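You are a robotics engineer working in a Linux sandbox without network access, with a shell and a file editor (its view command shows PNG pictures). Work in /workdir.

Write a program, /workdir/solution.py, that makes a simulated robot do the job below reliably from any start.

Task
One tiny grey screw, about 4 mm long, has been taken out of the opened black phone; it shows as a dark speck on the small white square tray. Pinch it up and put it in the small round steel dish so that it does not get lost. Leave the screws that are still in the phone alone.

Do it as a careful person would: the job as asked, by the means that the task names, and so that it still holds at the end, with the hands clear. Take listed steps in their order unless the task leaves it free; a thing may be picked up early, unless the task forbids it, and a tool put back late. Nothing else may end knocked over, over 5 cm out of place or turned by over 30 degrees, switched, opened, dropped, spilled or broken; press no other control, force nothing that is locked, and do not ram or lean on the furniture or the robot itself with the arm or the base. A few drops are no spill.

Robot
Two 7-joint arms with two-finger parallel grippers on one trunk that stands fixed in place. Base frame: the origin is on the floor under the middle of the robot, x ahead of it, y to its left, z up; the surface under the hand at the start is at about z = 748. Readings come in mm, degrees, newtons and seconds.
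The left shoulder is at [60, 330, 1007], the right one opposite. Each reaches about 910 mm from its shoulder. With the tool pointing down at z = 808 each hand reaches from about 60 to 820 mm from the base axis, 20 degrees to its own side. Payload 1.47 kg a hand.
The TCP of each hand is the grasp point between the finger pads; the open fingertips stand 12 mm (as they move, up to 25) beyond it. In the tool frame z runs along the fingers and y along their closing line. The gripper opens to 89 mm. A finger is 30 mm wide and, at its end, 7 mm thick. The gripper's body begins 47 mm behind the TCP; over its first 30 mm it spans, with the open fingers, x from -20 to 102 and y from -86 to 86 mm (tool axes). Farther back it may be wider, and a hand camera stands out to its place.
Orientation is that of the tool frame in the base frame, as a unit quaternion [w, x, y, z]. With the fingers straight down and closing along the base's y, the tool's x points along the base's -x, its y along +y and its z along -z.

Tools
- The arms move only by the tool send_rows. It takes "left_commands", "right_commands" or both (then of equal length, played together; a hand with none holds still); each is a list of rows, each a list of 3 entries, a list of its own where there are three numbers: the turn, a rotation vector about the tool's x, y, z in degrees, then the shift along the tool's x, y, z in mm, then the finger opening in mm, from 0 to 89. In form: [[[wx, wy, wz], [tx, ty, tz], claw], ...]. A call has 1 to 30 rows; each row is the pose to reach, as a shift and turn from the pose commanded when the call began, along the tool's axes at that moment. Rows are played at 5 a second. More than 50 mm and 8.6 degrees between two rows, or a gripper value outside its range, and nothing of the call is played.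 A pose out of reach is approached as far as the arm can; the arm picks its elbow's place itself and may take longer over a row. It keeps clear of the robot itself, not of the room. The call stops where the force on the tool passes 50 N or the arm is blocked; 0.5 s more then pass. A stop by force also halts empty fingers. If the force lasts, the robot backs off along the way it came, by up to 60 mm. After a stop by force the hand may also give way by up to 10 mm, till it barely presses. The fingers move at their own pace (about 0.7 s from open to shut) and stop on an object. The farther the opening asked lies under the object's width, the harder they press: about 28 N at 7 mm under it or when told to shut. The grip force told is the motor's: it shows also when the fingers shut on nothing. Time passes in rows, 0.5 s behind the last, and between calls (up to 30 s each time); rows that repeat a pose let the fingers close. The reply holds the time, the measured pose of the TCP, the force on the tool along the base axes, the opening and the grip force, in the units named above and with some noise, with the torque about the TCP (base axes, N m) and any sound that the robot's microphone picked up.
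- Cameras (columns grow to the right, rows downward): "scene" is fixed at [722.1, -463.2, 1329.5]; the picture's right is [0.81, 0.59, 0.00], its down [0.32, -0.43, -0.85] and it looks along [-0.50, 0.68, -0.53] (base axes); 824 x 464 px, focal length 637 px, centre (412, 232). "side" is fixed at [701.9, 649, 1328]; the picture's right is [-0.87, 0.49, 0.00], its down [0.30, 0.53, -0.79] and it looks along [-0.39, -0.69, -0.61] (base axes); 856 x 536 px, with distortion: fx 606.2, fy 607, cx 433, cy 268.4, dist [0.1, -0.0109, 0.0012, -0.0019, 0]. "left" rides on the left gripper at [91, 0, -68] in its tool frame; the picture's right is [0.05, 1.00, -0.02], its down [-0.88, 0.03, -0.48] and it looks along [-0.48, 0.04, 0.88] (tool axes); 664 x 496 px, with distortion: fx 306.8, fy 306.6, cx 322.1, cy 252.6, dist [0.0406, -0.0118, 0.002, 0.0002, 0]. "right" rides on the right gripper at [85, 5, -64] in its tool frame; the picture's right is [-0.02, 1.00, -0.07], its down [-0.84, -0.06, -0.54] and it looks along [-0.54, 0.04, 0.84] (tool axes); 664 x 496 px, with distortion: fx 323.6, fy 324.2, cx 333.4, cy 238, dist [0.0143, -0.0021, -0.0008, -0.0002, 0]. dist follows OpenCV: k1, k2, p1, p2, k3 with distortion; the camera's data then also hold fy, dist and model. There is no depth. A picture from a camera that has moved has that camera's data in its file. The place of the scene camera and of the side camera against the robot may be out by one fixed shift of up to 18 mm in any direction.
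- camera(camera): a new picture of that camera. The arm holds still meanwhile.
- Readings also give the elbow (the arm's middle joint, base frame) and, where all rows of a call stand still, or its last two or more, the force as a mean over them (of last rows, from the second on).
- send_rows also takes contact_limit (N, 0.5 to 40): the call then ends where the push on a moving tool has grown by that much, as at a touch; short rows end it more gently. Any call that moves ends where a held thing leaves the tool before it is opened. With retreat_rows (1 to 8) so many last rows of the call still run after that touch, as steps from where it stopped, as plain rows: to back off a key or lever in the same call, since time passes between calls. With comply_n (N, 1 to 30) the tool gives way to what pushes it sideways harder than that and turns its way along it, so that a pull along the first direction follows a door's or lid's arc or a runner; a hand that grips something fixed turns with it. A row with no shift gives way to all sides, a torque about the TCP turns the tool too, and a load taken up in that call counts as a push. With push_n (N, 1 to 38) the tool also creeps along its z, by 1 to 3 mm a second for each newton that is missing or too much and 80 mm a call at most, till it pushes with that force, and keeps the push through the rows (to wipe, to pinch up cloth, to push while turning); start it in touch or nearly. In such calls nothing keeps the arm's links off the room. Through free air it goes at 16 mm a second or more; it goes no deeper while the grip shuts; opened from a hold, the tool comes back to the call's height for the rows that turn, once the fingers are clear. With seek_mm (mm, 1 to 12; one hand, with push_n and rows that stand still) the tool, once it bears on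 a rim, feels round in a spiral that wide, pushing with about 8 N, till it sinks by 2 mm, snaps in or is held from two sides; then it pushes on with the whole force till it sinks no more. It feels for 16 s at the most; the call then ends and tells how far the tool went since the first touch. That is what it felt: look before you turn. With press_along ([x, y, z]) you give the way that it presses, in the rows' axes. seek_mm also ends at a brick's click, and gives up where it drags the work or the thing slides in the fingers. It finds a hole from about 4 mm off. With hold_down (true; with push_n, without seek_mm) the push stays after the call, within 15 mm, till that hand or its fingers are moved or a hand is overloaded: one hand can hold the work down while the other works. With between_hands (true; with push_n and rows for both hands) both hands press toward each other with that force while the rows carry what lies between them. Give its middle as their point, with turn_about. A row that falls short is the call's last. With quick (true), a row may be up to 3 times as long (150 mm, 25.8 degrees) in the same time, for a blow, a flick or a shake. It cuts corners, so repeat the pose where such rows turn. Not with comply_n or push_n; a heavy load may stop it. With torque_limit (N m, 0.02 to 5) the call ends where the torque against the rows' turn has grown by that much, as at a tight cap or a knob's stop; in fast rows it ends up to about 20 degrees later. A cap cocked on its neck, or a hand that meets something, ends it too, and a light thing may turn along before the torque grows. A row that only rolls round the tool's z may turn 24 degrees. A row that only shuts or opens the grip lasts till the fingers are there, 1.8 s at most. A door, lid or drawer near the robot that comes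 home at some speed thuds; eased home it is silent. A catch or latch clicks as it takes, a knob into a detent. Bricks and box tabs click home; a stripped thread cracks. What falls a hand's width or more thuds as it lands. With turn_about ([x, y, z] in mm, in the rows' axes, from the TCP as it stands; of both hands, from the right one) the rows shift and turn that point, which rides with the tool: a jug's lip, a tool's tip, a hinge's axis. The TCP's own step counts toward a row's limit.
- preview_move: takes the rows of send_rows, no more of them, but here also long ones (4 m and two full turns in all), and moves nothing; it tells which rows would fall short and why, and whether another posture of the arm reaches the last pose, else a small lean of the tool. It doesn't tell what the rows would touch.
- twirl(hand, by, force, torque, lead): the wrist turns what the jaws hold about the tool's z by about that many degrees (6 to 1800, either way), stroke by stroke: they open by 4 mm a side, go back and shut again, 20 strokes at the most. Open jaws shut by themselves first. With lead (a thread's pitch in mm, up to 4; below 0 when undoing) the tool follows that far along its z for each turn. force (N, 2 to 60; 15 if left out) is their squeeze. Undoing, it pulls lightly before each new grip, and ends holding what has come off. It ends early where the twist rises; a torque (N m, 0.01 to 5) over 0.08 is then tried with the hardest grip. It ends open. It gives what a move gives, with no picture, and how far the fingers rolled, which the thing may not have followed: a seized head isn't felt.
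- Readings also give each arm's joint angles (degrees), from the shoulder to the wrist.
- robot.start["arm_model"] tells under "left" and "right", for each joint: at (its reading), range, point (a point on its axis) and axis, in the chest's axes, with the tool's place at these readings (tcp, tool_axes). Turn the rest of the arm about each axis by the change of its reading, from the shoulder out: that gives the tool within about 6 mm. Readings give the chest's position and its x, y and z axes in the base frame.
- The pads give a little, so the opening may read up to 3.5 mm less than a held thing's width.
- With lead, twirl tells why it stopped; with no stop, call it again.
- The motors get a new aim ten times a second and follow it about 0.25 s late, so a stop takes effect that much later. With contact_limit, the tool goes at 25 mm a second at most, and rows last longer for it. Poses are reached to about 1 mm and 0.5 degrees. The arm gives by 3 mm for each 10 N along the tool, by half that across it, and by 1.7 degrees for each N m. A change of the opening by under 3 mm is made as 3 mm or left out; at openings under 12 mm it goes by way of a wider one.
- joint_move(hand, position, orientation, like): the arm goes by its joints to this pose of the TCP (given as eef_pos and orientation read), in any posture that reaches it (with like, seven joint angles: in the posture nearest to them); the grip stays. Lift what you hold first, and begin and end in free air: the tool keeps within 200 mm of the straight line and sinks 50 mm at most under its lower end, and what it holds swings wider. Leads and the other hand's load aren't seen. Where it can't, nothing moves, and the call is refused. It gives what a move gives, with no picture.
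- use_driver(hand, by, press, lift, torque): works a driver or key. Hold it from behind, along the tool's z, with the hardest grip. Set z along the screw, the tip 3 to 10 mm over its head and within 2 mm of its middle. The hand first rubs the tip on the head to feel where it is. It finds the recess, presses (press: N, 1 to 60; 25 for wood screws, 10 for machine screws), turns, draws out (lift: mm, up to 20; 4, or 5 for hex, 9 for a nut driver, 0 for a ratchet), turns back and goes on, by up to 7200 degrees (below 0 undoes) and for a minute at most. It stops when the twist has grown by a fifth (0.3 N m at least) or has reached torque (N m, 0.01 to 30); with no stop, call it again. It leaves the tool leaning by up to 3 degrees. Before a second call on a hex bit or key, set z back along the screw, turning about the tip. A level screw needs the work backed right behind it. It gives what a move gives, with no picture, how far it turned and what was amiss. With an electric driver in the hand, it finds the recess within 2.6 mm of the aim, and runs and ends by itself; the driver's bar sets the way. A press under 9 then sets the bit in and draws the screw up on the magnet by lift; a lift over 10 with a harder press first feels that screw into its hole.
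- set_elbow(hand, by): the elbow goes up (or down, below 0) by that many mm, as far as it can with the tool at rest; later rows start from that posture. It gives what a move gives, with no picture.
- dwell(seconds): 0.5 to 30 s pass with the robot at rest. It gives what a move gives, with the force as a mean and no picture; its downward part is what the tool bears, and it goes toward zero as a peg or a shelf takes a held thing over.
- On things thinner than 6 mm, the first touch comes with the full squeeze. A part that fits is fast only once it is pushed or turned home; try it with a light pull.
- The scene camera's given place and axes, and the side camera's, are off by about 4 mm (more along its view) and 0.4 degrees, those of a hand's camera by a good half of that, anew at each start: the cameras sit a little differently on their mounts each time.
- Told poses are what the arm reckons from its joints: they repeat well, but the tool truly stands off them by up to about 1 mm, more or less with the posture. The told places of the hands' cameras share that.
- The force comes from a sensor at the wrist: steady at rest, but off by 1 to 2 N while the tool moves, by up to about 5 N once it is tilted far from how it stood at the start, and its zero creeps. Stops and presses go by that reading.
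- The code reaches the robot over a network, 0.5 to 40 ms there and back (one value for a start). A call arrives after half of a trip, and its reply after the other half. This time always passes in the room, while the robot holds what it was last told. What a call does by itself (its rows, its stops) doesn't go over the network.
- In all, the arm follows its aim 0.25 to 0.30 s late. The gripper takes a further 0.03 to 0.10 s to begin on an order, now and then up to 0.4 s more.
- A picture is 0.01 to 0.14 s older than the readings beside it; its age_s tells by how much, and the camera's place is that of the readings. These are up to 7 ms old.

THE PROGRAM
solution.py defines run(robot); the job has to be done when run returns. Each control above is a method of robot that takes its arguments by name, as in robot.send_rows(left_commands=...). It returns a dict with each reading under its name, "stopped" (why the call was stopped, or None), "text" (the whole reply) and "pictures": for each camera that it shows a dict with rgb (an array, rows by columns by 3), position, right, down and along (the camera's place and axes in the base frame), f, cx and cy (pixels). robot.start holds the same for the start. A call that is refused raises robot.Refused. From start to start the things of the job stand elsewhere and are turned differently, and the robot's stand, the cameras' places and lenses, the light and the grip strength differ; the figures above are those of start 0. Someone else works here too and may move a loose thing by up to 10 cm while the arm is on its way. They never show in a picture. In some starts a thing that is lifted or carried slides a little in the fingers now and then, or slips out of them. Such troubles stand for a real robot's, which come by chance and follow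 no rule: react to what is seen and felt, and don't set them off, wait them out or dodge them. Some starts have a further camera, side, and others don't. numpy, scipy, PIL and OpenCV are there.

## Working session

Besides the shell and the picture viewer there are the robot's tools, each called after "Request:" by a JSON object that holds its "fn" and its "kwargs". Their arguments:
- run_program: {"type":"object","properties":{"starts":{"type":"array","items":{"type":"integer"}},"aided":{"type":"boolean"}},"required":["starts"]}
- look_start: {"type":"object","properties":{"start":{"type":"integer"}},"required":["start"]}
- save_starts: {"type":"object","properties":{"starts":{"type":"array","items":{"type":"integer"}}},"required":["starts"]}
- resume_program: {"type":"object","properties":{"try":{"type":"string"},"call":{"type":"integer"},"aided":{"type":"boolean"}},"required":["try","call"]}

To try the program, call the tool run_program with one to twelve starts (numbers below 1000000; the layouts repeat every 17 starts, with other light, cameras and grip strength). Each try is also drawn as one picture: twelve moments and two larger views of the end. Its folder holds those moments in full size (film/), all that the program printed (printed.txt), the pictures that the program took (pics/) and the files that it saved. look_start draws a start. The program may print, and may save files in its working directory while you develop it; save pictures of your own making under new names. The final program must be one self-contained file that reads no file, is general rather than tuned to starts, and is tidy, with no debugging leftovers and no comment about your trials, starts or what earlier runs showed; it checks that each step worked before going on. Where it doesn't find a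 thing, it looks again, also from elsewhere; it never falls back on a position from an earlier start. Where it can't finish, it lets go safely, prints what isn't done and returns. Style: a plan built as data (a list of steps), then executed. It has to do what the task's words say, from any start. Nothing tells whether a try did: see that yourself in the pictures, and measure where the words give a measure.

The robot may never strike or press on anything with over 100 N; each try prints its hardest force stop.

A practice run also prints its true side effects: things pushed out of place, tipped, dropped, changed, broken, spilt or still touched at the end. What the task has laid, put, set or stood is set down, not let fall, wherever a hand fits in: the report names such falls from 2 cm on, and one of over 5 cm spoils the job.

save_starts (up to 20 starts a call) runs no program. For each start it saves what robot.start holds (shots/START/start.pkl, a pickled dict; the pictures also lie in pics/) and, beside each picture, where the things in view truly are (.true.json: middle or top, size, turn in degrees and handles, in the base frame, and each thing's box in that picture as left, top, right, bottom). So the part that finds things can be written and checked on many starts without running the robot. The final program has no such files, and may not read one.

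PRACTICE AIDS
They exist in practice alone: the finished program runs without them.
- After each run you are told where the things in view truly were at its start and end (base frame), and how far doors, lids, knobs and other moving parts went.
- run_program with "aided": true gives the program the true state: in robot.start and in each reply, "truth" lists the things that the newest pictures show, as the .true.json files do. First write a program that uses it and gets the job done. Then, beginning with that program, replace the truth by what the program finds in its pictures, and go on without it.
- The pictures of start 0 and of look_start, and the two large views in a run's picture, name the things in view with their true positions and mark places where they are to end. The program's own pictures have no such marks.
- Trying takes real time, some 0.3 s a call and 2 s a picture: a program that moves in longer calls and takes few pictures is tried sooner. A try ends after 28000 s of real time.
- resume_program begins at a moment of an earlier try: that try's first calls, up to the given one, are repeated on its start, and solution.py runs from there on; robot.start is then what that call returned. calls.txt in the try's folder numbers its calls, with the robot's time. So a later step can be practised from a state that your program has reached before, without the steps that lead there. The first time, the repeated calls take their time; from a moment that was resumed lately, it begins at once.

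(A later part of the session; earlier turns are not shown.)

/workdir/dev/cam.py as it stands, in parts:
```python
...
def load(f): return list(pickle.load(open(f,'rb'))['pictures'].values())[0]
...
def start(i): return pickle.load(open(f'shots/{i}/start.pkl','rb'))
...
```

View /workdir/dev/m.png

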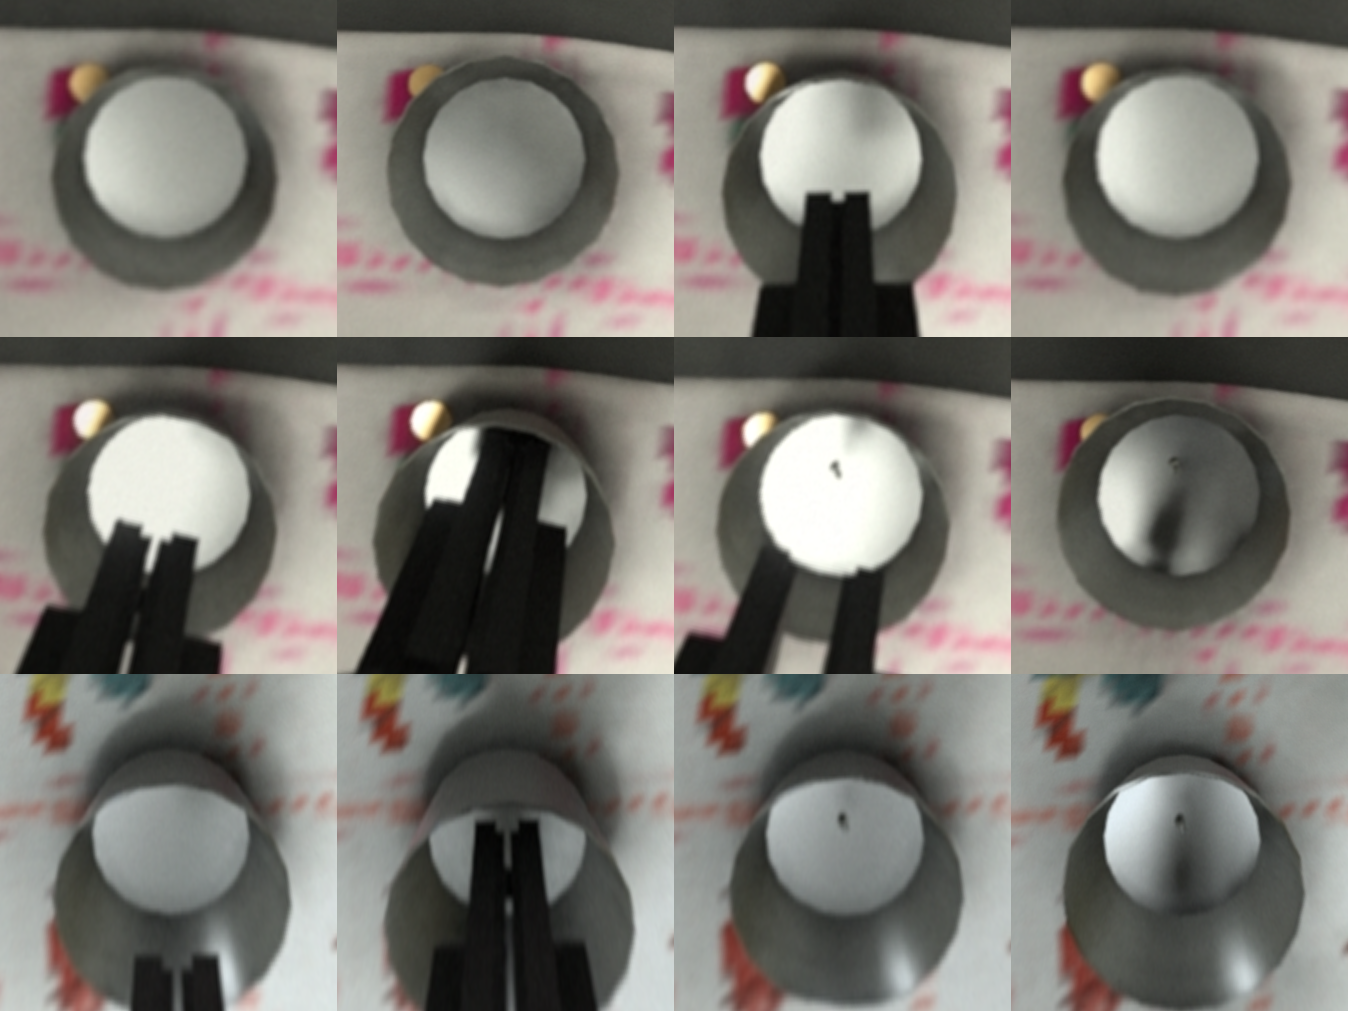

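```bash
cd /workdir && cat dev/main.py && cat dev/wrap.py
```

```text
"""Pinch the loose screw off the white tray and set it down in the steel dish.

Lengths are in mm, angles in degrees, forces in N, places in the base frame.
"""
import cv2
import numpy as np
from scipy.spatial.transform import Rotation

BENCH_LEVEL_ROUGHLY = 748.0
TRAY_SIDES = (78.0, 89.0)
DISH_RIM_RADIUS, DISH_FLOOR_RADIUS, DISH_DEPTH = 26.3, 20.0, 12.5
SCREW_MIDDLE = 2.0              # its height over what it rests on
SCREW_WIDTHS = (0.8, 5.0)       # the openings that mean it is in the fingers

TIP = np.array([0.0, 0.0, 25.0])    # the nearly shut fingertips, in the tool frame
FINGER_HALF_WIDTH, FINGER_THICKNESS = 15.0, 7.0
PINCH_OPENING, RELEASE_OPENING = 14.0, 8.0
PINCH_OFFSET = 4.0              # from the middle of the pads toward the camera
TOUCH_FORCE = 2.0
CARRY_HEIGHT, CLEAR_HEIGHT = 32.0, 160.0
UPRIGHT_REACH, REACH_PER_DEGREE, MOST_LEAN = 680.0, 4.2, 25.0
SIGN = {"left": 1.0, "right": -1.0}
UP = np.array([0.0, 0.0, 1.0])
MOST_SETBACKS = 14


class Setback(Exception):
    """A step did not work; the plan goes on from the named step, or ends without one."""

    def __init__(self, why, resume=None):
        super().__init__(why)
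        self.resume = resume


# ---------------------------------------------------------------- seeing

class Picture:
    """A camera picture with the geometry that ties it to the base frame."""

    def __init__(self, data):
        self.rgb = np.ascontiguousarray(data["rgb"])
        self.grey = self.rgb.astype(np.float32).mean(axis=2)
        self.eye = np.array(data["position"], float)
        self.axes = np.array([data["right"], data["down"], data["along"]], float)
        self.matrix = np.array([[data["f"], 0, data["cx"]],
                                [0, data.get("fy", data["f"]), data["cy"]],
                                [0, 0, 1]], float)
        self.dist = np.array(data.get("dist", np.zeros(5)), float)

    def pixels(self, points):
        """Where points show; those far outside the view get a place off the picture."""
        local = (np.asarray(points, float) - self.eye) @ self.axes.T
        depth = np.maximum(local[..., 2], 1e-3)
        x, y = local[..., 0] / depth, local[..., 1] / depth
        k1, k2, p1, p2, k3 = self.dist
        r2 = x * x + y * y
        gain = 1 + r2 * (k1 + r2 * (k2 + r2 * k3))
        bent = np.stack([x * gain + 2 * p1 * x * y + p2 * (r2 + 2 * x * x),
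                         y * gain + 2 * p2 * x * y + p1 * (r2 + 2 * y * y)], axis=-1)
        place = bent * self.matrix.diagonal()[:2] + self.matrix[:2, 2]
        return np.where(r2[..., None] < 3.0, place, -100.0)

    def rays(self, pixels):
        pixels = np.asarray(pixels, float).reshape(-1, 1, 2)
        flat = cv2.undistortPoints(pixels, self.matrix, self.dist)[:, 0]
        rays = np.c_[flat, np.ones(len(flat))] @ self.axes
        return rays / np.linalg.norm(rays, axis=1, keepdims=True)

    def on_level(self, pixels, z):
        """The points at height z that these pixels show."""
        rays = self.rays(pixels)
        return self.eye + rays * ((z - self.eye[2]) / np.minimum(rays[:, 2:], -1e-3))

    def sample(self, image, points):
        """The image's values at a grid of points, and which of them are in view."""
        place = self.pixels(points).astype(np.float32)
        rows, columns = self.grey.shape
        seen = ((place >= 1) & (place <= (columns - 2, rows - 2))).all(axis=-1)
        return cv2.remap(image, place, None, cv2.INTER_CUBIC, borderMode=cv2.BORDER_REPLICATE), seen


def level_grid(middle, half, pitch):
    """A level square of points round the middle; rows run along x, columns along y."""
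    steps = np.arange(-half, half + pitch / 2, pitch)
    x, y = np.meshgrid(steps, steps, indexing="ij")
    return np.stack([x, y, np.zeros_like(x)], axis=-1) + middle


def blur(image, sigma):
    return cv2.GaussianBlur(image, (0, 0), sigma)


def disc(radius):
    size = 2 * int(round(radius)) + 1
    return cv2.getStructuringElement(cv2.MORPH_ELLIPSE, (size, size))


def find_tray(picture, z):
    """The corners of the bright, plain, tray-sized rectangle at height z, or None."""
    light = blur(picture.rgb.min(axis=2), 0.8)
    best, least = None, 1.0
    for level in range(50, 230, 15):
        outlines, _ = cv2.findContours((light > level).astype(np.uint8), cv2.RETR_LIST, cv2.CHAIN_APPROX_NONE)
        for outline in outlines:
            if not 60 < len(outline) < 1500 or cv2.contourArea(outline, True) > -200:
                continue
            flat = picture.on_level(outline, z)[:, :2].astype(np.float32)
            box = cv2.minAreaRect(flat)
            sides = np.sort(box[1])
            fill = cv2.contourArea(flat) / max(sides.prod(), 1.0)
            misfit = np.abs(np.log(sides / TRAY_SIDES + 1e-6)).max() / 0.25 + (1 - fill) / 0.2
            if misfit < least:
                best, least = np.c_[cv2.boxPoints(box), np.full(4, z)], misfit
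    return best


def circle_votes(picture, grid, pitch, radius, brighter_inside):
    """For each grid point, the share of a circle round it along which an edge runs."""
    grey, seen = picture.sample(picture.grey, grid)
    smooth = blur(np.log(np.maximum(grey, 0) + 12), max(0.8, 0.9 / pitch))
    gx, gy = np.gradient(smooth, pitch)
    slope = np.hypot(gx, gy) + 1e-6
    weight = seen * slope ** 2 / (slope ** 2 + 0.015 ** 2)
    gx, gy = gx / slope, gy / slope
    angles = np.linspace(0, 2 * np.pi, 40, endpoint=False)
    votes = np.zeros_like(smooth)
    for c, s in zip(np.cos(angles).tolist(), np.sin(angles).tolist()):
        inward = -(gx * c + gy * s)
        match = inward if brighter_inside else np.abs(inward)
        edge = weight * np.clip((match - 0.88) / 0.09, 0, 1)
        shift = np.float32([[1, 0, -s * radius / pitch], [0, 1, -c * radius / pitch]])
        votes += cv2.warpAffine(edge, shift, edge.shape[::-1])
    return votes / len(angles)


def dish_likeness(picture, grid, pitch):
    """How well the dish's rim and floor fit the picture, with its floor at each grid point."""
    rim = circle_votes(picture, grid + (0, 0, DISH_DEPTH), pitch, DISH_RIM_RADIUS, False)
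    floor = circle_votes(picture, grid, pitch, DISH_FLOOR_RADIUS, True)
    return np.sqrt(blur(rim, 1.0 / pitch) * blur(floor, 1.0 / pitch))


def find_dish(picture, middle, half):
    """The middle of the dish's floor near a place, and how well it fits."""
    grid = level_grid(middle, half + DISH_RIM_RADIUS, 1.0)
    likeness = dish_likeness(picture, grid, 1.0)
    return grid[peak(likeness)], likeness.max()


def find_dish_widely(pictures, middle, half):
    """The place where several cameras, each a little out, agree on the dish, or None."""
    grid = level_grid(middle, half, 2.0)
    maps = [np.maximum(dish_likeness(picture, grid, 2.0) - 0.3, 0) for picture in pictures]
    agreed = sum(cv2.dilate(likeness, disc(12)) for likeness in maps)
    return grid[peak(blur(agreed, 3))] if agreed.max() > 0.38 else None


def peak(values):
    return np.unravel_index(np.argmax(values), values.shape)


def crossing(eyes, points):
    """The point nearest to all the lines of sight from eyes through points."""
    total, target = np.zeros((3, 3)), np.zeros(3)
    for eye, point in zip(eyes, points):
        ray = (point - eye) / np.linalg.norm(point - eye)
        across = np.eye(3) - np.outer(ray, ray)
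        total += across
        target += across @ eye
    return np.linalg.solve(total, target)


def find_specks(picture, middle, half):
    """Lone screw-sized marks near a place, as (strength, place, elongation, direction)."""
    pitch = 0.25
    grid = level_grid(middle, half + 6, pitch)
    grey, seen = picture.sample(picture.grey, grid)
    ground = blur(cv2.medianBlur(np.clip(grey, 0, 255).astype(np.uint8), 33).astype(np.float32), 3) + 0.5
    mark = np.abs(np.log((np.maximum(blur(grey, 1.0), 0) + 10) / (ground + 10)))
    ring = cv2.circle(np.zeros((41, 41), np.uint8), (20, 20), 18, 1, 2)
    middle_mark = blur(mark, 3.0)
    strength = (middle_mark - cv2.dilate(middle_mark, ring)) * cv2.erode(seen.astype(np.uint8), disc(20))
    strength *= (np.abs(grid - middle).max(axis=-1) <= half)
    specks = []
    for row, column in np.argwhere((strength == cv2.dilate(strength, disc(16))) & (strength > 0.02)):
        patch = np.s_[row - 14:row + 15, column - 14:column + 15]
        weight = blur(mark[patch], 1.2) * disc(14)
        weight = np.clip(weight / weight.max() - 0.3, 0, 0.25).ravel()
        points = grid[patch].reshape(-1, 3)
        spread, axes = np.linalg.eigh(np.cov(points[:, :2].T, aweights=weight))
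        specks.append((float(strength[row, column]), np.average(points, axis=0, weights=weight),
                       float(np.sqrt(spread[1] / spread[0])), bearing(axes[:, 1])))
    return sorted(specks, key=lambda speck: -speck[0])


def edge_place(profile, places, near, sign):
    """Where the profile rises (sign 1) or falls (-1) most steeply near a place, and by how much."""
    slope = sign * np.gradient(profile) * (np.abs(places - near) < 6.0)
    weight = np.maximum(slope - 0.5 * slope.max(), 0) * (np.abs(places - places[slope.argmax()]) < 1.0)
    return (weight @ places) / max(weight.sum(), 1e-9), slope.max()


def camera_error(picture, tcp, turn, opening):
    """How far, in the tool frame, the fingertips show from where they are; None if unclear."""
    across, along = np.arange(-25, 25, 0.1), np.arange(8, 40, 0.1)
    z, y = np.meshgrid(along, across, indexing="ij")
    face = np.stack([np.full_like(y, FINGER_HALF_WIDTH), y, z], axis=-1)
    grey, _ = picture.sample(picture.grey, tcp + face @ turn.as_matrix().T)
    outer = opening / 2 + FINGER_THICKNESS
    end, _ = edge_place(grey.mean(axis=1), along, TIP[2], 1)
    profile = grey[(along > end - 7) & (along < end - 2)].mean(axis=0)
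    low, low_slope = edge_place(profile, across, -outer, -1)
    high, high_slope = edge_place(profile, across, outer, 1)
    log("cal", end, low, high, high - low - 2 * outer, low_slope, high_slope)
    if min(low_slope, high_slope) < 1.0 or abs(high - low - 2 * outer) > 3.0:
        return None
    return np.array([0.0, (low + high) / 2, end - TIP[2]])


# ---------------------------------------------------------------- moving

def bearing(vector):
    return float(np.degrees(np.arctan2(vector[1], vector[0])))


def ahead(heading):
    return np.array([np.cos(np.radians(heading)), np.sin(np.radians(heading)), 0.0])


def pointing_down(heading, lean=0.0):
    """Fingers down and leaning out along the heading, with the camera behind them."""
    return Rotation.from_euler("yz", [180 - lean, heading], degrees=True)


def level_distance(a, b):
    return float(np.hypot(*(a - b)[:2]))


class Hand:
    """One arm, steered by the place of its fingertips."""

    def __init__(self, robot, side):
        self.robot, self.side, self.reply = robot, side, robot.start
        self.aim, self.aim_turn = self.tcp, self.turn
        self.opening = min(self.width, 89.0)
        self.camera_error = np.zeros(3)
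        self.shoulder = np.add(robot.start["chest position"], robot.start["arm_model"][side]["point"][0])

    @property
    def tcp(self):
        return np.array(self.reply[self.side + "_eef_pos"], float)

    @property
    def turn(self):
        return Rotation.from_quat(np.roll(self.reply[self.side + "_orientation"], -1))

    @property
    def tips(self):
        return self.tcp + self.turn.apply(TIP)

    @property
    def width(self):
        return self.reply[self.side + "_gripper_width"]

    @property
    def holds_screw(self):
        return self.opening == 0 and SCREW_WIDTHS[0] < self.width < SCREW_WIDTHS[1]

    def easy_heading(self, place):
        """A heading that keeps the wrist off its stop over this place."""
        return bearing(place - self.shoulder) + 20 * SIGN[self.side]

    def lean(self, place):
        """How far the fingers must lean out to reach this place."""
        return np.clip((level_distance(place, self.shoulder) - UPRIGHT_REACH) / REACH_PER_DEGREE, 0, MOST_LEAN)

    def look(self):
        picture = Picture(self.robot.camera(camera=self.side)["pictures"][self.side])
        picture.eye -= self.turn.apply(self.camera_error)
        return picture

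    def send(self, rows, **options):
        self.reply = self.robot.send_rows(**{self.side + "_commands": rows}, **options)
        return self.reply["stopped"]

    def grip(self, opening):
        self.opening = opening
        stopped = self.send([[[0, 0, 0], [0, 0, 0], opening]] * 4)
        if stopped:
            self.aim, self.aim_turn = self.tcp, self.turn
        return stopped

    def move(self, tips, turn=None, step=30.0, **options):
        """Bring the fingertips straight to a place; returns why the arm stopped short, or None."""
        turn = self.aim_turn if turn is None else turn
        goal = tips - turn.apply(TIP)
        shift = self.aim_turn.inv().apply(goal - self.aim)
        twist = (self.aim_turn.inv() * turn).as_rotvec(degrees=True)
        count = int(np.clip(np.ceil(max(np.linalg.norm(shift) / step, np.linalg.norm(twist) / 7)), 1, 28))
        shares = list(np.arange(1, count + 1) / count) + [1.0, 1.0]
        stopped = self.send([[(twist * s).tolist(), (shift * s).tolist(), self.opening] for s in shares], **options)
        if not stopped and np.linalg.norm(self.tcp - goal) > 4.0:
            stopped = "the place is out of reach"
        self.aim, self.aim_turn = (self.tcp, self.turn) if stopped else (goal, turn)
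        return stopped

    def rise(self, by, step=6.0):
        return self.move(self.aim + self.aim_turn.apply(TIP) + by * UP, step=step)

    def touch_down(self, by):
        """Creep down till the fingertips touch; returns whether they did."""
        below = self.aim + self.aim_turn.apply(TIP) - by * UP
        return "force" in (self.move(below, step=0.6, contact_limit=TOUCH_FORCE) or "")


# ---------------------------------------------------------------- the job

class Job:
    """The steps of the job and what they have found out."""

    def __init__(self, robot):
        self.robot = robot
        self.hands = [Hand(robot, side) for side in SIGN]
        self.hand = None
        self.tray = self.dish = self.screw = self.heading = None

    def survey(self):
        pictures = [Picture(data) for data in self.robot.start["pictures"].values()]
        sightings = [(p.eye, find_tray(p, BENCH_LEVEL_ROUGHLY)) for p in pictures]
        sightings = [(eye, corners.mean(axis=0)) for eye, corners in sightings if corners is not None]
        self.tray = crossing(*zip(*sightings))
        self.tray[2] = np.clip(self.tray[2], 745, 755)
        self.dish = find_dish_widely(pictures, np.array([550, 0, self.tray[2]]), 450)
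        log("survey", self.tray, self.dish)

    def choose_hand(self):
        self.hand, idle = sorted(self.hands, key=lambda hand: max(level_distance(hand.shoulder, place)
                                                                  for place in (self.tray, self.dish)))
        idle.move(idle.shoulder + (280, 130 * SIGN[idle.side], 50), pointing_down(40 * SIGN[idle.side]))

    def measure_tray(self):
        hand = self.hand
        hand.opening = PINCH_OPENING
        self.heading = hand.easy_heading(self.tray)
        turn = pointing_down(self.heading)
        eyes, middles = [], []
        for sideways, height in ((0, 130), (70, 80), (-70, 80)):
            hand.move(self.tray + 40 * ahead(self.heading) + sideways * ahead(self.heading + 90) + height * UP, turn)
            picture = hand.look()
            corners = find_tray(picture, self.tray[2])
            eyes.append(picture.eye)
            middles.append(corners.mean(axis=0))
            self.tray = middles[-1]
        hand.move(crossing(eyes, middles) + 25 * UP - 5 * ahead(self.heading))
        picture = hand.look()
        error = camera_error(picture, hand.tcp, hand.turn, hand.width)
        hand.camera_error += error
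        self.tray = crossing(eyes, middles) - hand.turn.apply(error)
        log("tray", self.tray, error)
        self.screw = self.tray + SCREW_MIDDLE * UP

    def find_screw(self):
        hand = self.hand
        half = 26
        for _ in range(4):
            hand.move(self.screw + 45 * ahead(self.heading) + 18 * UP, pointing_down(self.heading))
            specks = find_specks(hand.look(), self.screw, half)
            log("specks", *[x for s in specks[:3] for x in s])
            if not specks:
                raise Setback("no screw")
            moved = level_distance(specks[0][1], self.screw)
            self.screw = specks[0][1]
            self.speck = specks[0]
            if moved < 3:
                return

    def pinch(self):
        hand = self.hand
        over = self.screw + PINCH_OFFSET * ahead(self.heading) + 7 * UP
        hand.move(over, step=15)
        if not hand.touch_down(16):
            raise Setback("no touch", "find the screw")
        log("touch", hand.tips, over)
        specks = find_specks(hand.look(), self.screw, 4)
        log("between", *[x for s in specks[:3] for x in (s[0], hand.turn.inv().apply(s[1] - hand.tips))])
        hand.grip(0)
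        if hand.holds_screw:
            hand.rise(CARRY_HEIGHT)
        if not hand.holds_screw:
            hand.grip(PINCH_OPENING)
            hand.rise(15)
            raise Setback("the pinch missed", "find the screw")

    def carry(self):
        hand = self.hand
        for _ in range(6):
            heading = hand.easy_heading(self.dish)
            turn = pointing_down(heading, hand.lean(self.dish))
            self.dish[2] = self.tray[2] + 1
            hand.move(self.dish + CARRY_HEIGHT * UP, turn, step=20)
            if not hand.holds_screw:
                hand.look()
                raise Setback("slipped")
            place, fit = find_dish(hand.look(), self.dish, 110)
            log("dish", place, fit)
            if fit < 0.55:
                pictures = [Picture(self.robot.camera(camera=n)["pictures"][n]) for n in self.robot.start["pictures"]]
                place = find_dish_widely(pictures, self.dish, 200)
                log("wide", place)
                if place is not None:
                    self.dish = place
                continue
            moved = level_distance(place, self.dish)
            self.dish = place
            if moved < 3:
                return
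        raise Setback("no dish")

    def lower(self):
        hand = self.hand
        hand.move(self.dish + 8 * UP, step=4, contact_limit=4)
        touched = hand.touch_down(16)
        place, fit = find_dish(hand.look(), self.dish, 10)
        log("lowered", touched, hand.tips, place, fit)
        if not hand.holds_screw:
            raise Setback("slipped")
        if fit < 0.4:
            hand.rise(CARRY_HEIGHT)
            raise Setback("dish gone", "carry it over the dish")

    def let_go(self):
        hand = self.hand
        hand.rise(1.5)
        hand.grip(RELEASE_OPENING)
        hand.rise(CARRY_HEIGHT)

    def check(self):
        hand = self.hand
        log("in dish", *[x for s in find_specks(hand.look(), self.dish, 20)[:2] for x in s])
        place = self.dish + 40 * ahead(hand.easy_heading(self.dish))
        hand.move(place + CARRY_HEIGHT * UP, pointing_down(hand.easy_heading(self.dish), hand.lean(place)))
        log("in dish", *[x for s in find_specks(hand.look(), self.dish, 20)[:2] for x in s])

    def withdraw(self):
        self.hand.rise(80, step=30)


PLAN = [
    ("survey the bench", Job.survey),
    ("choose a hand", Job.choose_hand),
    ("measure the tray", Job.measure_tray),
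    ("find the screw", Job.find_screw),
    ("pinch it up", Job.pinch),
    ("carry it over the dish", Job.carry),
    ("lower it into the dish", Job.lower),
    ("let go", Job.let_go),
    ("see that it is in the dish", Job.check),
    ("withdraw", Job.withdraw),
]


def run(robot):
    job = Job(robot)
    names = [name for name, _ in PLAN]
    index = setbacks = 0
    while index < len(PLAN):
        name, step = PLAN[index]
        try:
            step(job)
            index += 1
        except Setback as setback:
            print(f"{name}: {setback}")
            setbacks += 1
            if setback.resume is None or setbacks > MOST_SETBACKS:
                print("Not done:", ", ".join(names[index:]))
                return
            index = names.index(setback.resume)
    print("Done: the screw is in the dish.")


import pickle as _pk
_LOG = open("log.txt", "w")
def _f(a):
    if isinstance(a, np.ndarray): return str(np.round(a, 1).tolist())
    if isinstance(a, (float, np.floating)): return f"{a:.2f}"
    return str(a)
def log(*a):
    _LOG.write(" ".join(map(_f, a)) + "\n"); _LOG.flush()
class _Spy:
    def __init__(s, r): s.r = r; s.start = r.start; s.Refused = r.Refused; s.n = 0; s.last = r.start; s.truth = {}; s.meta = []; s.note(r.start)
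    def note(s, r):
        out = []
        for t in r.get("truth", []):
            if t["name"] in ("loose screw", "screw dish", "battery tray"):
                s.truth[t["name"]] = t
                out.append(f"{t['name'].split()[1]}={[int(x) for x in t['centre']]}" + (f"t{t['tilt']}" if t.get("tilt") else ""))
        return " ".join(out)
    def camera(s, camera):
        r = s.r.camera(camera=camera); s.n += 1
        log(f"  CAM {s.n} {camera}", s.note(r))
        r["state"] = {k: v for k, v in s.last.items() if k not in ("pictures", "text", "truth")}
        _pk.dump(r, open(f"snap{s.n:03d}.pkl", "wb"))
        return r
    def send_rows(s, **k):
        r = s.last = s.r.send_rows(**k); h = "left" if "left_commands" in k else "right"
        snd = [l for l in r["text"].split("\n") if "sound" in l or "heard" in l]
        log("  ROW", h[0], r["time_s"], r[h + "_eef_pos"], "F", r[h + "_contact_force"][2], "w", r[h + "_gripper_width"], "j7", r[h + "_joint angles"][6], (r["stopped"] or "")[10:90], *snd)
        return r
    def __getattr__(s, n): return getattr(s.r, n)
_run = run
def run(robot):
    import builtins
    globals()["print"] = lambda *a: (log("PRINT", *a), builtins.print(*a))
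    _run(_Spy(robot))
```

```bash
cd /workdir && ls -la . dev runs | head -120 && cat dev/cam.py dev/mont.py dev/snaps.py dev/base.py
```

```text
.:
total 52
drwxr-xr-x  7 agent agent  4096 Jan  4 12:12 .
drwxr-xr-x 22 root  root   4096 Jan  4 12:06 ..
drwxr-xr-x  2 agent agent  4096 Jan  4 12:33 dev
drwxr-xr-x  2 agent agent  4096 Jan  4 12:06 pics
drwxr-xr-x 19 agent agent  4096 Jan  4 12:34 runs
drwxr-xr-x 62 agent agent  4096 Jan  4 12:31 shots
-rw-r--r--  1 agent agent 22065 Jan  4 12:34 solution.py
drwxr-xr-x  3 agent agent  4096 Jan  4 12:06 start0

dev:
total 11352
drwxr-xr-x 2 agent agent    4096 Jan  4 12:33 .
drwxr-xr-x 7 agent agent    4096 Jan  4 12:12 ..
-rw-r--r-- 1 agent agent    1936 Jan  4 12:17 base.py
-rw-r--r-- 1 agent agent    1456 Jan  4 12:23 cam.py
-rw-r--r-- 1 agent agent 1446864 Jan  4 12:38 m.png
-rw-r--r-- 1 agent agent 3124061 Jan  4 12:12 m_left.png
-rw-r--r-- 1 agent agent 3165039 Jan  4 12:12 m_right.png
-rw-r--r-- 1 agent agent 3821971 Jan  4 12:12 m_scene.png
-rw-r--r-- 1 agent agent   20388 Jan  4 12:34 main.py
-rw-r--r-- 1 agent agent     724 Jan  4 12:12 mont.py
-rw-r--r-- 1 agent agent     501 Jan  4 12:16 snaps.py
-rw-r--r-- 1 agent agent    5161 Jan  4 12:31 v.py
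-rw-r--r-- 1 agent agent    1677 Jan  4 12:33 wrap.py

runs:
total 76
drwxr-xr-x 19 agent agent 4096 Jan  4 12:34 .
drwxr-xr-x  7 agent agent 4096 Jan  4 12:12 ..
drwxr-xr-x  4 agent agent 4096 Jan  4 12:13 002_start2
drwxr-xr-x  4 agent agent 4096 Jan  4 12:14 003_start2
drwxr-xr-x  4 agent agent 4096 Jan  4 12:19 004_start2
drwxr-xr-x  4 agent agent 4096 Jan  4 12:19 004_start4
drwxr-xr-x  4 agent agent 4096 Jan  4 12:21 005_start1
drwxr-xr-x  4 agent agent 4096 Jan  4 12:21 005_start19
drwxr-xr-x  4 agent agent 4096 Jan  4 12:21 005_start2
drwxr-xr-x  4 agent agent 4096 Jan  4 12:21 005_start21
drwxr-xr-x  4 agent agent 4096 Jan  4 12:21 005_start4
drwxr-xr-x  4 agent agent 4096 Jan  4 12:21 005_start8
drwxr-xr-x  4 agent agent 4096 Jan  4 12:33 008_start0
drwxr-xr-x  4 agent agent 4096 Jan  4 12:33 008_start2
drwxr-xr-x  4 agent agent 4096 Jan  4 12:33 008_start3
drwxr-xr-x  4 agent agent 4096 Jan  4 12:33 008_start6
drwxr-xr-x  4 agent agent 4096 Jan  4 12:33 008_start7
drwxr-xr-x  4 agent agent 4096 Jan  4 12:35 009_start2
drwxr-xr-x  4 agent agent 4096 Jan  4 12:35 009_start3
import numpy as np, cv2, pickle
def load(f): return list(pickle.load(open(f,'rb'))['pictures'].values())[0]
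def K(p): return np.array([[p['f'],0,p['cx']],[0,p.get('fy',p['f']),p['cy']],[0,0,1.]]), np.array(p.get('dist',np.zeros(5)),float)
def proj(p,P):
    P=np.atleast_2d(P).astype(float); A=np.array([p['right'],p['down'],p['along']]); c=(P-p['position'])@A.T
    k,d=K(p); return cv2.projectPoints(c,np.zeros(3),np.zeros(3),k,d)[0][:,0]
def crop(p,uv,r,size=400,gamma=1,label=''):
    x,y=np.round(uv).astype(int); im=np.pad(p['rgb'],((400,400),(400,400),(0,0)))
    im=cv2.resize(im[y-r+400:y+r+400,x-r+400:x+r+400],(size,size),interpolation=cv2.INTER_CUBIC)
    im=((im/255.)**gamma*255).astype(np.uint8)
    cv2.putText(im,label,(5,20),0,.6,(255,255,0),1)
    return im
import json,glob
def start(i): return pickle.load(open(f'shots/{i}/start.pkl','rb'))
def true(i,name):
    for f in glob.glob(f'shots/{i}/pics/*.true.json'):
        for o in json.load(open(f))['things']:
            if o['name']==name: return o
def top(p,c,half,res):
    a=np.arange(-half,half,res); X,Y=np.meshgrid(c[0]+a,c[1]+a,indexing='ij')
    uv=proj(p,np.c_[X.ravel(),Y.ravel(),np.full(X.size,c[2])]).reshape(*X.shape,2).astype(np.float32)
    return cv2.remap(p['rgb'],uv,None,cv2.INTER_CUBIC)
def pic(f):
    p=json.load(open(f[:-4]+'.json')); p={k:(np.array(v) if isinstance(v,list) else v) for k,v in p.items()}
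    p['rgb']=cv2.imread(f)[...,::-1].copy(); return p
import pickle,cv2,numpy as np,sys
def mont(ims,cols,path):
    h=max(i.shape[0] for i in ims);w=max(i.shape[1] for i in ims)
    rows=(len(ims)+cols-1)//cols
    M=np.zeros((rows*h,cols*w,3),np.uint8)
    for k,i in enumerate(ims):
        M[k//cols*h:k//cols*h+i.shape[0],k%cols*w:k%cols*w+i.shape[1]]=i
    cv2.imwrite(path,M[...,::-1])
if __name__=='__main__':
  for c in ('scene','left','right'):
    ims=[]
    for i in range(1,13):
        s=pickle.load(open(f'shots/{i}/start.pkl','rb'))
        im=cv2.resize(s['pictures'][c]['rgb'],None,fx=.75,fy=.75,interpolation=cv2.INTER_AREA)
        cv2.putText(im,str(i),(5,20),0,.7,(255,255,0),2)
        ims.append(im)
    mont(ims,3 if c=='scene' else 4,f'dev/m_{c}.png')
import sys,pickle,glob;sys.path.insert(0,'dev')
from mont import *
ims=[]
d=sys.argv[1]; x,y,r=map(int,sys.argv[2:5])
for f in sorted(glob.glob(d+'/snap*.pkl')):
    rr=pickle.load(open(f,'rb'))
    for c,p in rr['pictures'].items():
        p=np.pad(p['rgb'],((300,300),(300,300),(0,0)))
        im=cv2.resize(p[y-r+300:y+r+300,x-r+300:x+r+300],(400,400),interpolation=cv2.INTER_CUBIC)
        cv2.putText(im,f.split('/')[-1],(5,20),0,.6,(255,255,0),1)
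        ims.append(im)
mont(ims,4,'dev/m.png')
import numpy as np, cv2, pickle
from scipy.spatial.transform import Rotation as Rot
def rot(q): return Rot.from_quat([q[1],q[2],q[3],q[0]])
DOWN=Rot.from_quat([0,1,0,0])
def down(yaw): return Rot.from_euler('z',yaw,degrees=True)*DOWN
class Hand:
    def __init__(s,robot,name):
        s.robot=robot;s.name=name;s.last=robot.start;s.claw=min(89,robot.start[name+'_gripper_width']);s.n=0
    @property
    def pos(s): return np.array(s.last[s.name+'_eef_pos'])
    @property
    def R(s): return rot(s.last[s.name+'_orientation'])
    def go(s,p=None,R=None,claw=None,step=40,hold=1,**kw):
        p=s.pos if p is None else np.array(p,float); R=s.R if R is None else R
        if claw is not None: s.claw=claw
        t=s.R.inv().apply(p-s.pos); w=(s.R.inv()*R).as_rotvec(degrees=True)
        n=int(max(1,np.ceil(np.linalg.norm(t)/step),np.ceil(np.linalg.norm(w)/8)))
        rows=[[(w*k/n).tolist(),(t*k/n).tolist(),s.claw] for k in range(1,n+1)]
        rows+=[rows[-1]]*hold
        s.last=s.robot.send_rows(**{s.name+'_commands':rows},**kw)
        s.say('go',np.round(p,1))
        return s.last
    def rows(s,rows,**kw):
        s.last=s.robot.send_rows(**{s.name+'_commands':rows},**kw); s.claw=rows[-1][2]; s.say('rows',rows[-1]); return s.last
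    def say(s,*a):
        l=s.last;n=s.name
        print(*a,'-> t',l['time_s'],l[n+'_eef_pos'],'F',l[n+'_contact_force'],'w',l[n+'_gripper_width'],l[n+'_grasp_force'],(l['stopped'] or '')[:70])
    def snap(s,cam=None,tag=''):
        r=s.robot.camera(camera=cam or s.name); s.n+=1
        pickle.dump(r,open(f'snap{s.n:02d}{tag}.pkl','wb'))
        print('snap',s.n,tag,[(t['name'],t['centre'],t.get('tilt'),t.get('yaw'),t.get('foot_top_z')) for t in r.get('truth',[]) if t['name'] in ('loose screw','screw dish','battery tray')])
        return r
def truth(r,name):
    t=r['truth']
    t=t['things'] if isinstance(t,dict) else t
    return [o for o in t if o['name']==name][0]
```

```bash
cd /workdir && cat runs/008_start6/log.txt; echo; cat runs/009_start3/log.txt; echo; cat runs/009_start2/log.txt; ls runs/009_start2; python -c "
import pickle
s=pickle.load(open('shots/0/start.pkl','rb'))
print(s.keys()); print(s['arm_model'])"
```

```text
survey [458.9, -244.9, 750.0] [656.0, 114.0, 750.0]
  ROW r 3.50 [339.7, -460.3, 1082.4] F -0.20 w 88.70 j7 -122.90 
  ROW l 6.80 [498.8, -220.6, 923.7] F -0.30 w 13.60 j7 -159.40 
  CAM 1 left dish=[653, 105, 760] tray=[458, -254, 754]
  ROW l 7.70 [498.1, -222.5, 921.2] F 0.00 w 13.60 j7 -159.30 
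  CAM 2 left dish=[653, 105, 760] tray=[458, -254, 754]
  ROW l 9.70 [452.9, -248.8, 799.6] F 0.10 w 13.60 j7 -159.50 
  CAM 3 left screw=[458, -254, 755] dish=[653, 105, 760] tray=[458, -254, 754]

survey [468.3, -120.1, 749.6] [796.0, 98.0, 749.6]
  ROW r 3.30 [339.6, -459.8, 1082.4] F -0.20 w 88.90 j7 -123.20 
  ROW l 6.40 [503.7, -138.6, 905.1] F -0.10 w 13.70 j7 -164.60 
  CAM 1 left dish=[787, 92, 765] tray=[465, -121, 758]
  ROW l 8.00 [535.4, -77.0, 854.7] F -0.20 w 13.70 j7 -171.00 
  CAM 2 left screw=[465, -121, 759] dish=[787, 92, 765] tray=[465, -121, 758]
  ROW l 10.00 [469.0, -204.6, 854.9] F -0.40 w 13.70 j7 -158.10 
  CAM 3 left screw=[465, -121, 759] dish=[787, 92, 765] tray=[465, -121, 758]
  ROW l 11.70 [460.8, -117.8, 808.1] F -0.20 w 13.70 j7 -163.90 
  CAM 4 left screw=[465, -121, 759] dish=[787, 92, 765] tray=[465, -121, 758]
cal 21.99 -13.20 13.93 -0.56 15.70 20.04
tray [465.8, -120.1, 754.9] [0.0, 0.4, -3.0]
  ROW l 13.10 [505.8, -140.7, 800.2] F -0.10 w 13.70 j7 -164.90 
  CAM 5 left screw=[465, -121, 759] dish=[787, 92, 765] tray=[465, -121, 758]
specks 0.26 [466.0, -120.9, 756.9] 1.36 167.32 0.03 [475.8, -140.5, 756.9] 1.39 170.56
  ROW l 14.70 [469.5, -123.1, 788.6] F -0.10 w 13.70 j7 -164.60 
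  ROW l 17.80 [469.6, -123.1, 783.1] F 0.50 w 13.70 j7 -164.60  row 13 (left hand): the force on the tool changed by as much as was asked; the 
touch [469.6, -123.1, 758.1] [469.6, -122.8, 763.9]
  CAM 6 left screw=[465, -121, 759] dish=[787, 92, 765] tray=[465, -121, 758]
between 0.15 [5.6, -0.0, 1.2]
  ROW l 19.40 [469.6, -123.1, 783.2] F -0.10 w 2.30 j7 -164.60 
  ROW l 21.50 [469.4, -122.7, 815.6] F -0.30 w 2.30 j7 -164.00 
  ROW l 26.40 [786.6, 97.4, 811.5] F -0.50 w 2.30 j7 -161.10 
  CAM 7 left screw=[790, 97, 788]t22 dish=[787, 92, 765]
dish [788.7, 92.7, 755.9] 0.74
  ROW l 27.60 [779.8, 92.9, 811.5] F -0.30 w 2.30 j7 -161.30 
  CAM 8 left screw=[783, 93, 788]t21 dish=[787, 92, 765]
dish [789.4, 92.4, 755.9] 0.70
  ROW l 30.10 [781.1, 92.3, 790.2] F 3.50 w 2.30 j7 -161.00 
  ROW l 31.60 [781.3, 92.4, 790.2] F 0.40 w 2.30 j7 -161.00  row 5 (left hand): the force on the tool changed by as much as was asked; the c
  CAM 9 left screw=[784, 92, 766]t21 dish=[787, 92, 764]
lowered True [790.1, 92.6, 766.8] [788.1, 92.1, 755.9] 0.54
  ROW l 32.80 [780.2, 91.9, 791.4] F -0.30 w 2.30 j7 -161.00 
  ROW l 34.10 [780.2, 91.9, 791.4] F -0.30 w 8.00 j7 -161.00 
  ROW l 36.20 [780.6, 92.3, 823.8] F -0.50 w 8.00 j7 -160.90 
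  CAM 10 left screw=[780, 92, 763]t79 dish=[787, 92, 765]
in dish 0.46 [785.7, 91.7, 755.9] 1.57 -174.78 0.09 [770.2, 104.0, 755.9] 2.37 62.91
  ROW l 37.60 [817.9, 93.4, 810.6] F -0.30 w 8.00 j7 -159.60 
  CAM 11 left screw=[780, 92, 763]t79 dish=[787, 92, 765]
in dish 0.35 [785.5, 91.7, 755.9] 1.17 157.36 0.22 [770.4, 102.4, 755.9] 3.31 61.92
  ROW l 39.20 [817.8, 93.1, 890.7] F -0.50 w 8.00 j7 -159.70 
PRINT Done: the screw is in the dish.

survey [411.6, 118.8, 755.0] [528.0, 32.0, 755.0]
  ROW r 4.10 [339.8, -459.7, 1081.8] F 0.30 w 88.80 j7 -147.30 
  ROW l 6.40 [451.6, 111.6, 910.4] F -0.30 w 13.60 j7 -161.00 
  CAM 1 left dish=[534, 31, 763] tray=[417, 117, 756]
  ROW l 8.00 [467.5, 178.2, 860.2] F -0.40 w 13.60 j7 -174.20 
  CAM 2 left dish=[534, 31, 763] tray=[417, 117, 756]
  ROW l 10.00 [441.1, 38.9, 860.0] F -0.40 w 13.60 j7 -165.50 
  CAM 3 left dish=[534, 31, 763] tray=[417, 117, 756]
  ROW l 11.80 [408.8, 117.9, 809.5] F -0.10 w 13.60 j7 -167.50 
  CAM 4 left screw=[417, 117, 758] dish=[534, 31, 763] tray=[417, 117, 756]
cal 24.12 -14.56 13.92 0.88 15.58 12.44
tray [414.5, 117.3, 757.8] [0.0, -0.3, -0.9]
  ROW l 13.10 [458.3, 108.6, 803.2] F 0.30 w 13.60 j7 -174.90 
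  CAM 5 left screw=[417, 117, 758] dish=[534, 31, 763] tray=[417, 117, 756]
specks 0.26 [415.6, 117.5, 759.8] 1.40 167.39
  ROW l 14.70 [418.9, 117.0, 791.8] F 0.00 w 13.60 j7 -170.40 
  ROW l 19.50 [419.4, 116.5, 781.2] F 0.30 w 13.60 j7 -172.30  row 21 (left hand): the force on the tool changed by as much as was asked; the 
touch [419.5, 116.5, 756.2] [419.5, 116.7, 766.8]
  CAM 6 left screw=[417, 117, 758] dish=[534, 31, 763] tray=[417, 117, 756]
between 0.12 [5.1, 0.1, -3.6]
  ROW l 21.00 [419.4, 116.5, 781.2] F 0.00 w 2.40 j7 -172.30 
  ROW l 23.20 [420.1, 117.2, 813.2] F -0.30 w 2.40 j7 -166.40 
  ROW l 25.50 [528.3, 32.2, 815.6] F 0.00 w 2.40 j7 -172.50 
  CAM 7 left dish=[534, 31, 763] tray=[418, 117, 756]
dish [530.7, 31.7, 758.8] 0.70
  ROW l 27.90 [531.1, 32.4, 791.7] F -0.40 w 2.40 j7 -172.00 
  ROW l 31.00 [530.6, 31.5, 785.4] F 0.10 w 2.40 j7 -170.50  row 13 (left hand): the force on the tool changed by as much as was asked; the 
  CAM 8 left dish=[534, 31, 763] tray=[418, 117, 756]
lowered True [530.6, 31.5, 760.4] [530.4, 31.4, 758.8] 0.53
  ROW l 32.10 [530.7, 31.7, 786.4] F -0.20 w 2.40 j7 -170.50 
  ROW l 33.50 [530.6, 31.7, 786.3] F -0.30 w 8.00 j7 -170.50 
  ROW l 35.60 [530.4, 32.0, 818.8] F -0.10 w 8.00 j7 -169.10 
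  CAM 9 left screw=[522, 31, 761]t80 dish=[531, 32, 763] tray=[418, 117, 756]
in dish 0.37 [521.9, 30.7, 758.8] 1.94 -159.14 0.10 [542.5, 13.1, 758.8] 1.92 155.19
  ROW l 37.00 [569.6, 23.3, 815.5] F 0.10 w 8.00 j7 -170.00 
  CAM 10 left screw=[522, 31, 761]t80 dish=[531, 32, 763] tray=[418, 117, 756]
in dish 0.09 [520.2, 31.7, 758.8] 2.08 70.70 0.09 [543.8, 22.5, 758.8] 1.49 79.12
  ROW l 38.50 [570.1, 24.1, 895.9] F -0.20 w 8.00 j7 -168.80 
PRINT Done: the screw is in the dish.
calls.txt
film
film.png
log.txt
pics
printed.txt
snap001.pkl
snap002.pkl
snap003.pkl
snap004.pkl
snap005.pkl
snap006.pkl
snap007.pkl
snap008.pkl
snap009.pkl
snap010.pkl
solution.py
dict_keys(['stopped', 'text', 'time_s', 'left_eef_pos', 'left_orientation', 'left_contact_force', 'left_ft_torque', 'left_gripper_width', 'left_grasp_force', 'left_joint angles', 'left_elbow', 'right_eef_pos', 'right_orientation', 'right_contact_force', 'right_ft_torque', 'right_gripper_width', 'right_grasp_force', 'right_joint angles', 'right_elbow', 'chest position', 'chest axes', 'pictures', 'arm_model'])
{'left': {'at': [47.25, -36.25, -26.43, 127.62, -15.27, 85.86, -153.44], 'range': [[-175.0, 175.0], [-116.0, 118.0], [-175.0, 175.0], [-3.0, 181.0], [-175.0, 175.0], [-95.0, 178.0], [-175.0, 175.0]], 'point': [[60.0, 330.0, 0.0], [60.0, 330.0, 0.0], [-57.6, 457.2, 236.3], [-14.7, 445.3, 264.1], [304.9, 308.4, 313.7], [304.9, 308.4, 313.7], [372.8, 274.4, 216.6]], 'axis': [[0.0, 0.0, -1.0], [0.7343, 0.6788, 0.0], [0.4014, -0.4342, -0.8064], [0.4139, 0.8714, -0.2632], [-0.8922, 0.4458, 0.0728], [0.447, 0.8946, -0.0005], [0.0008, 0.0002, 1.0]], 'slides': [False, False, False, False, False, False, False], 'tcp': [372.7, 274.4, 66.8], 'tool_axes': [[-1.0, -0.0003, 0.0008], [-0.0003, 1.0, -0.0002], [-0.0008, -0.0002, -1.0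]]}, 'right': {'at': [25.99, -2.53, 5.91, 107.31, 0.25, 75.19, -148.16], 'range': [[-175.0, 175.0], [-116.0, 118.0], [-175.0, 175.0], [-3.0, 181.0], [-175.0, 175.0], [-95.0, 178.0], [-175.0, 175.0]], 'point': [[60.0, -330.0, 0.0], [60.0, -330.0, 0.0], [48.4, -335.7, 292.7], [92.9, -307.9, 295.0], [390.9, -122.6, 282.5], [390.9, -122.6, 282.5], [455.5, -82.5, 185.5]], 'axis': [[0.0, 0.0, 1.0], [-0.4383, 0.8988, 0.0], [-0.0397, -0.0194, 0.999], [-0.5284, 0.849, -0.0045], [0.8215, 0.5099, -0.2553], [-0.5274, 0.8496, -0.0003], [0.0005, -0.0001, -1.0]], 'slides': [False, False, False, False, False, False, False], 'tcp': [455.6, -82.5, 35.7], 'tool_axes': [[-1.0, 0.0001, -0.0005], [0.0001, 1.0, -0.0001], [0.0005, -0.0001, -1.0]]}}
```

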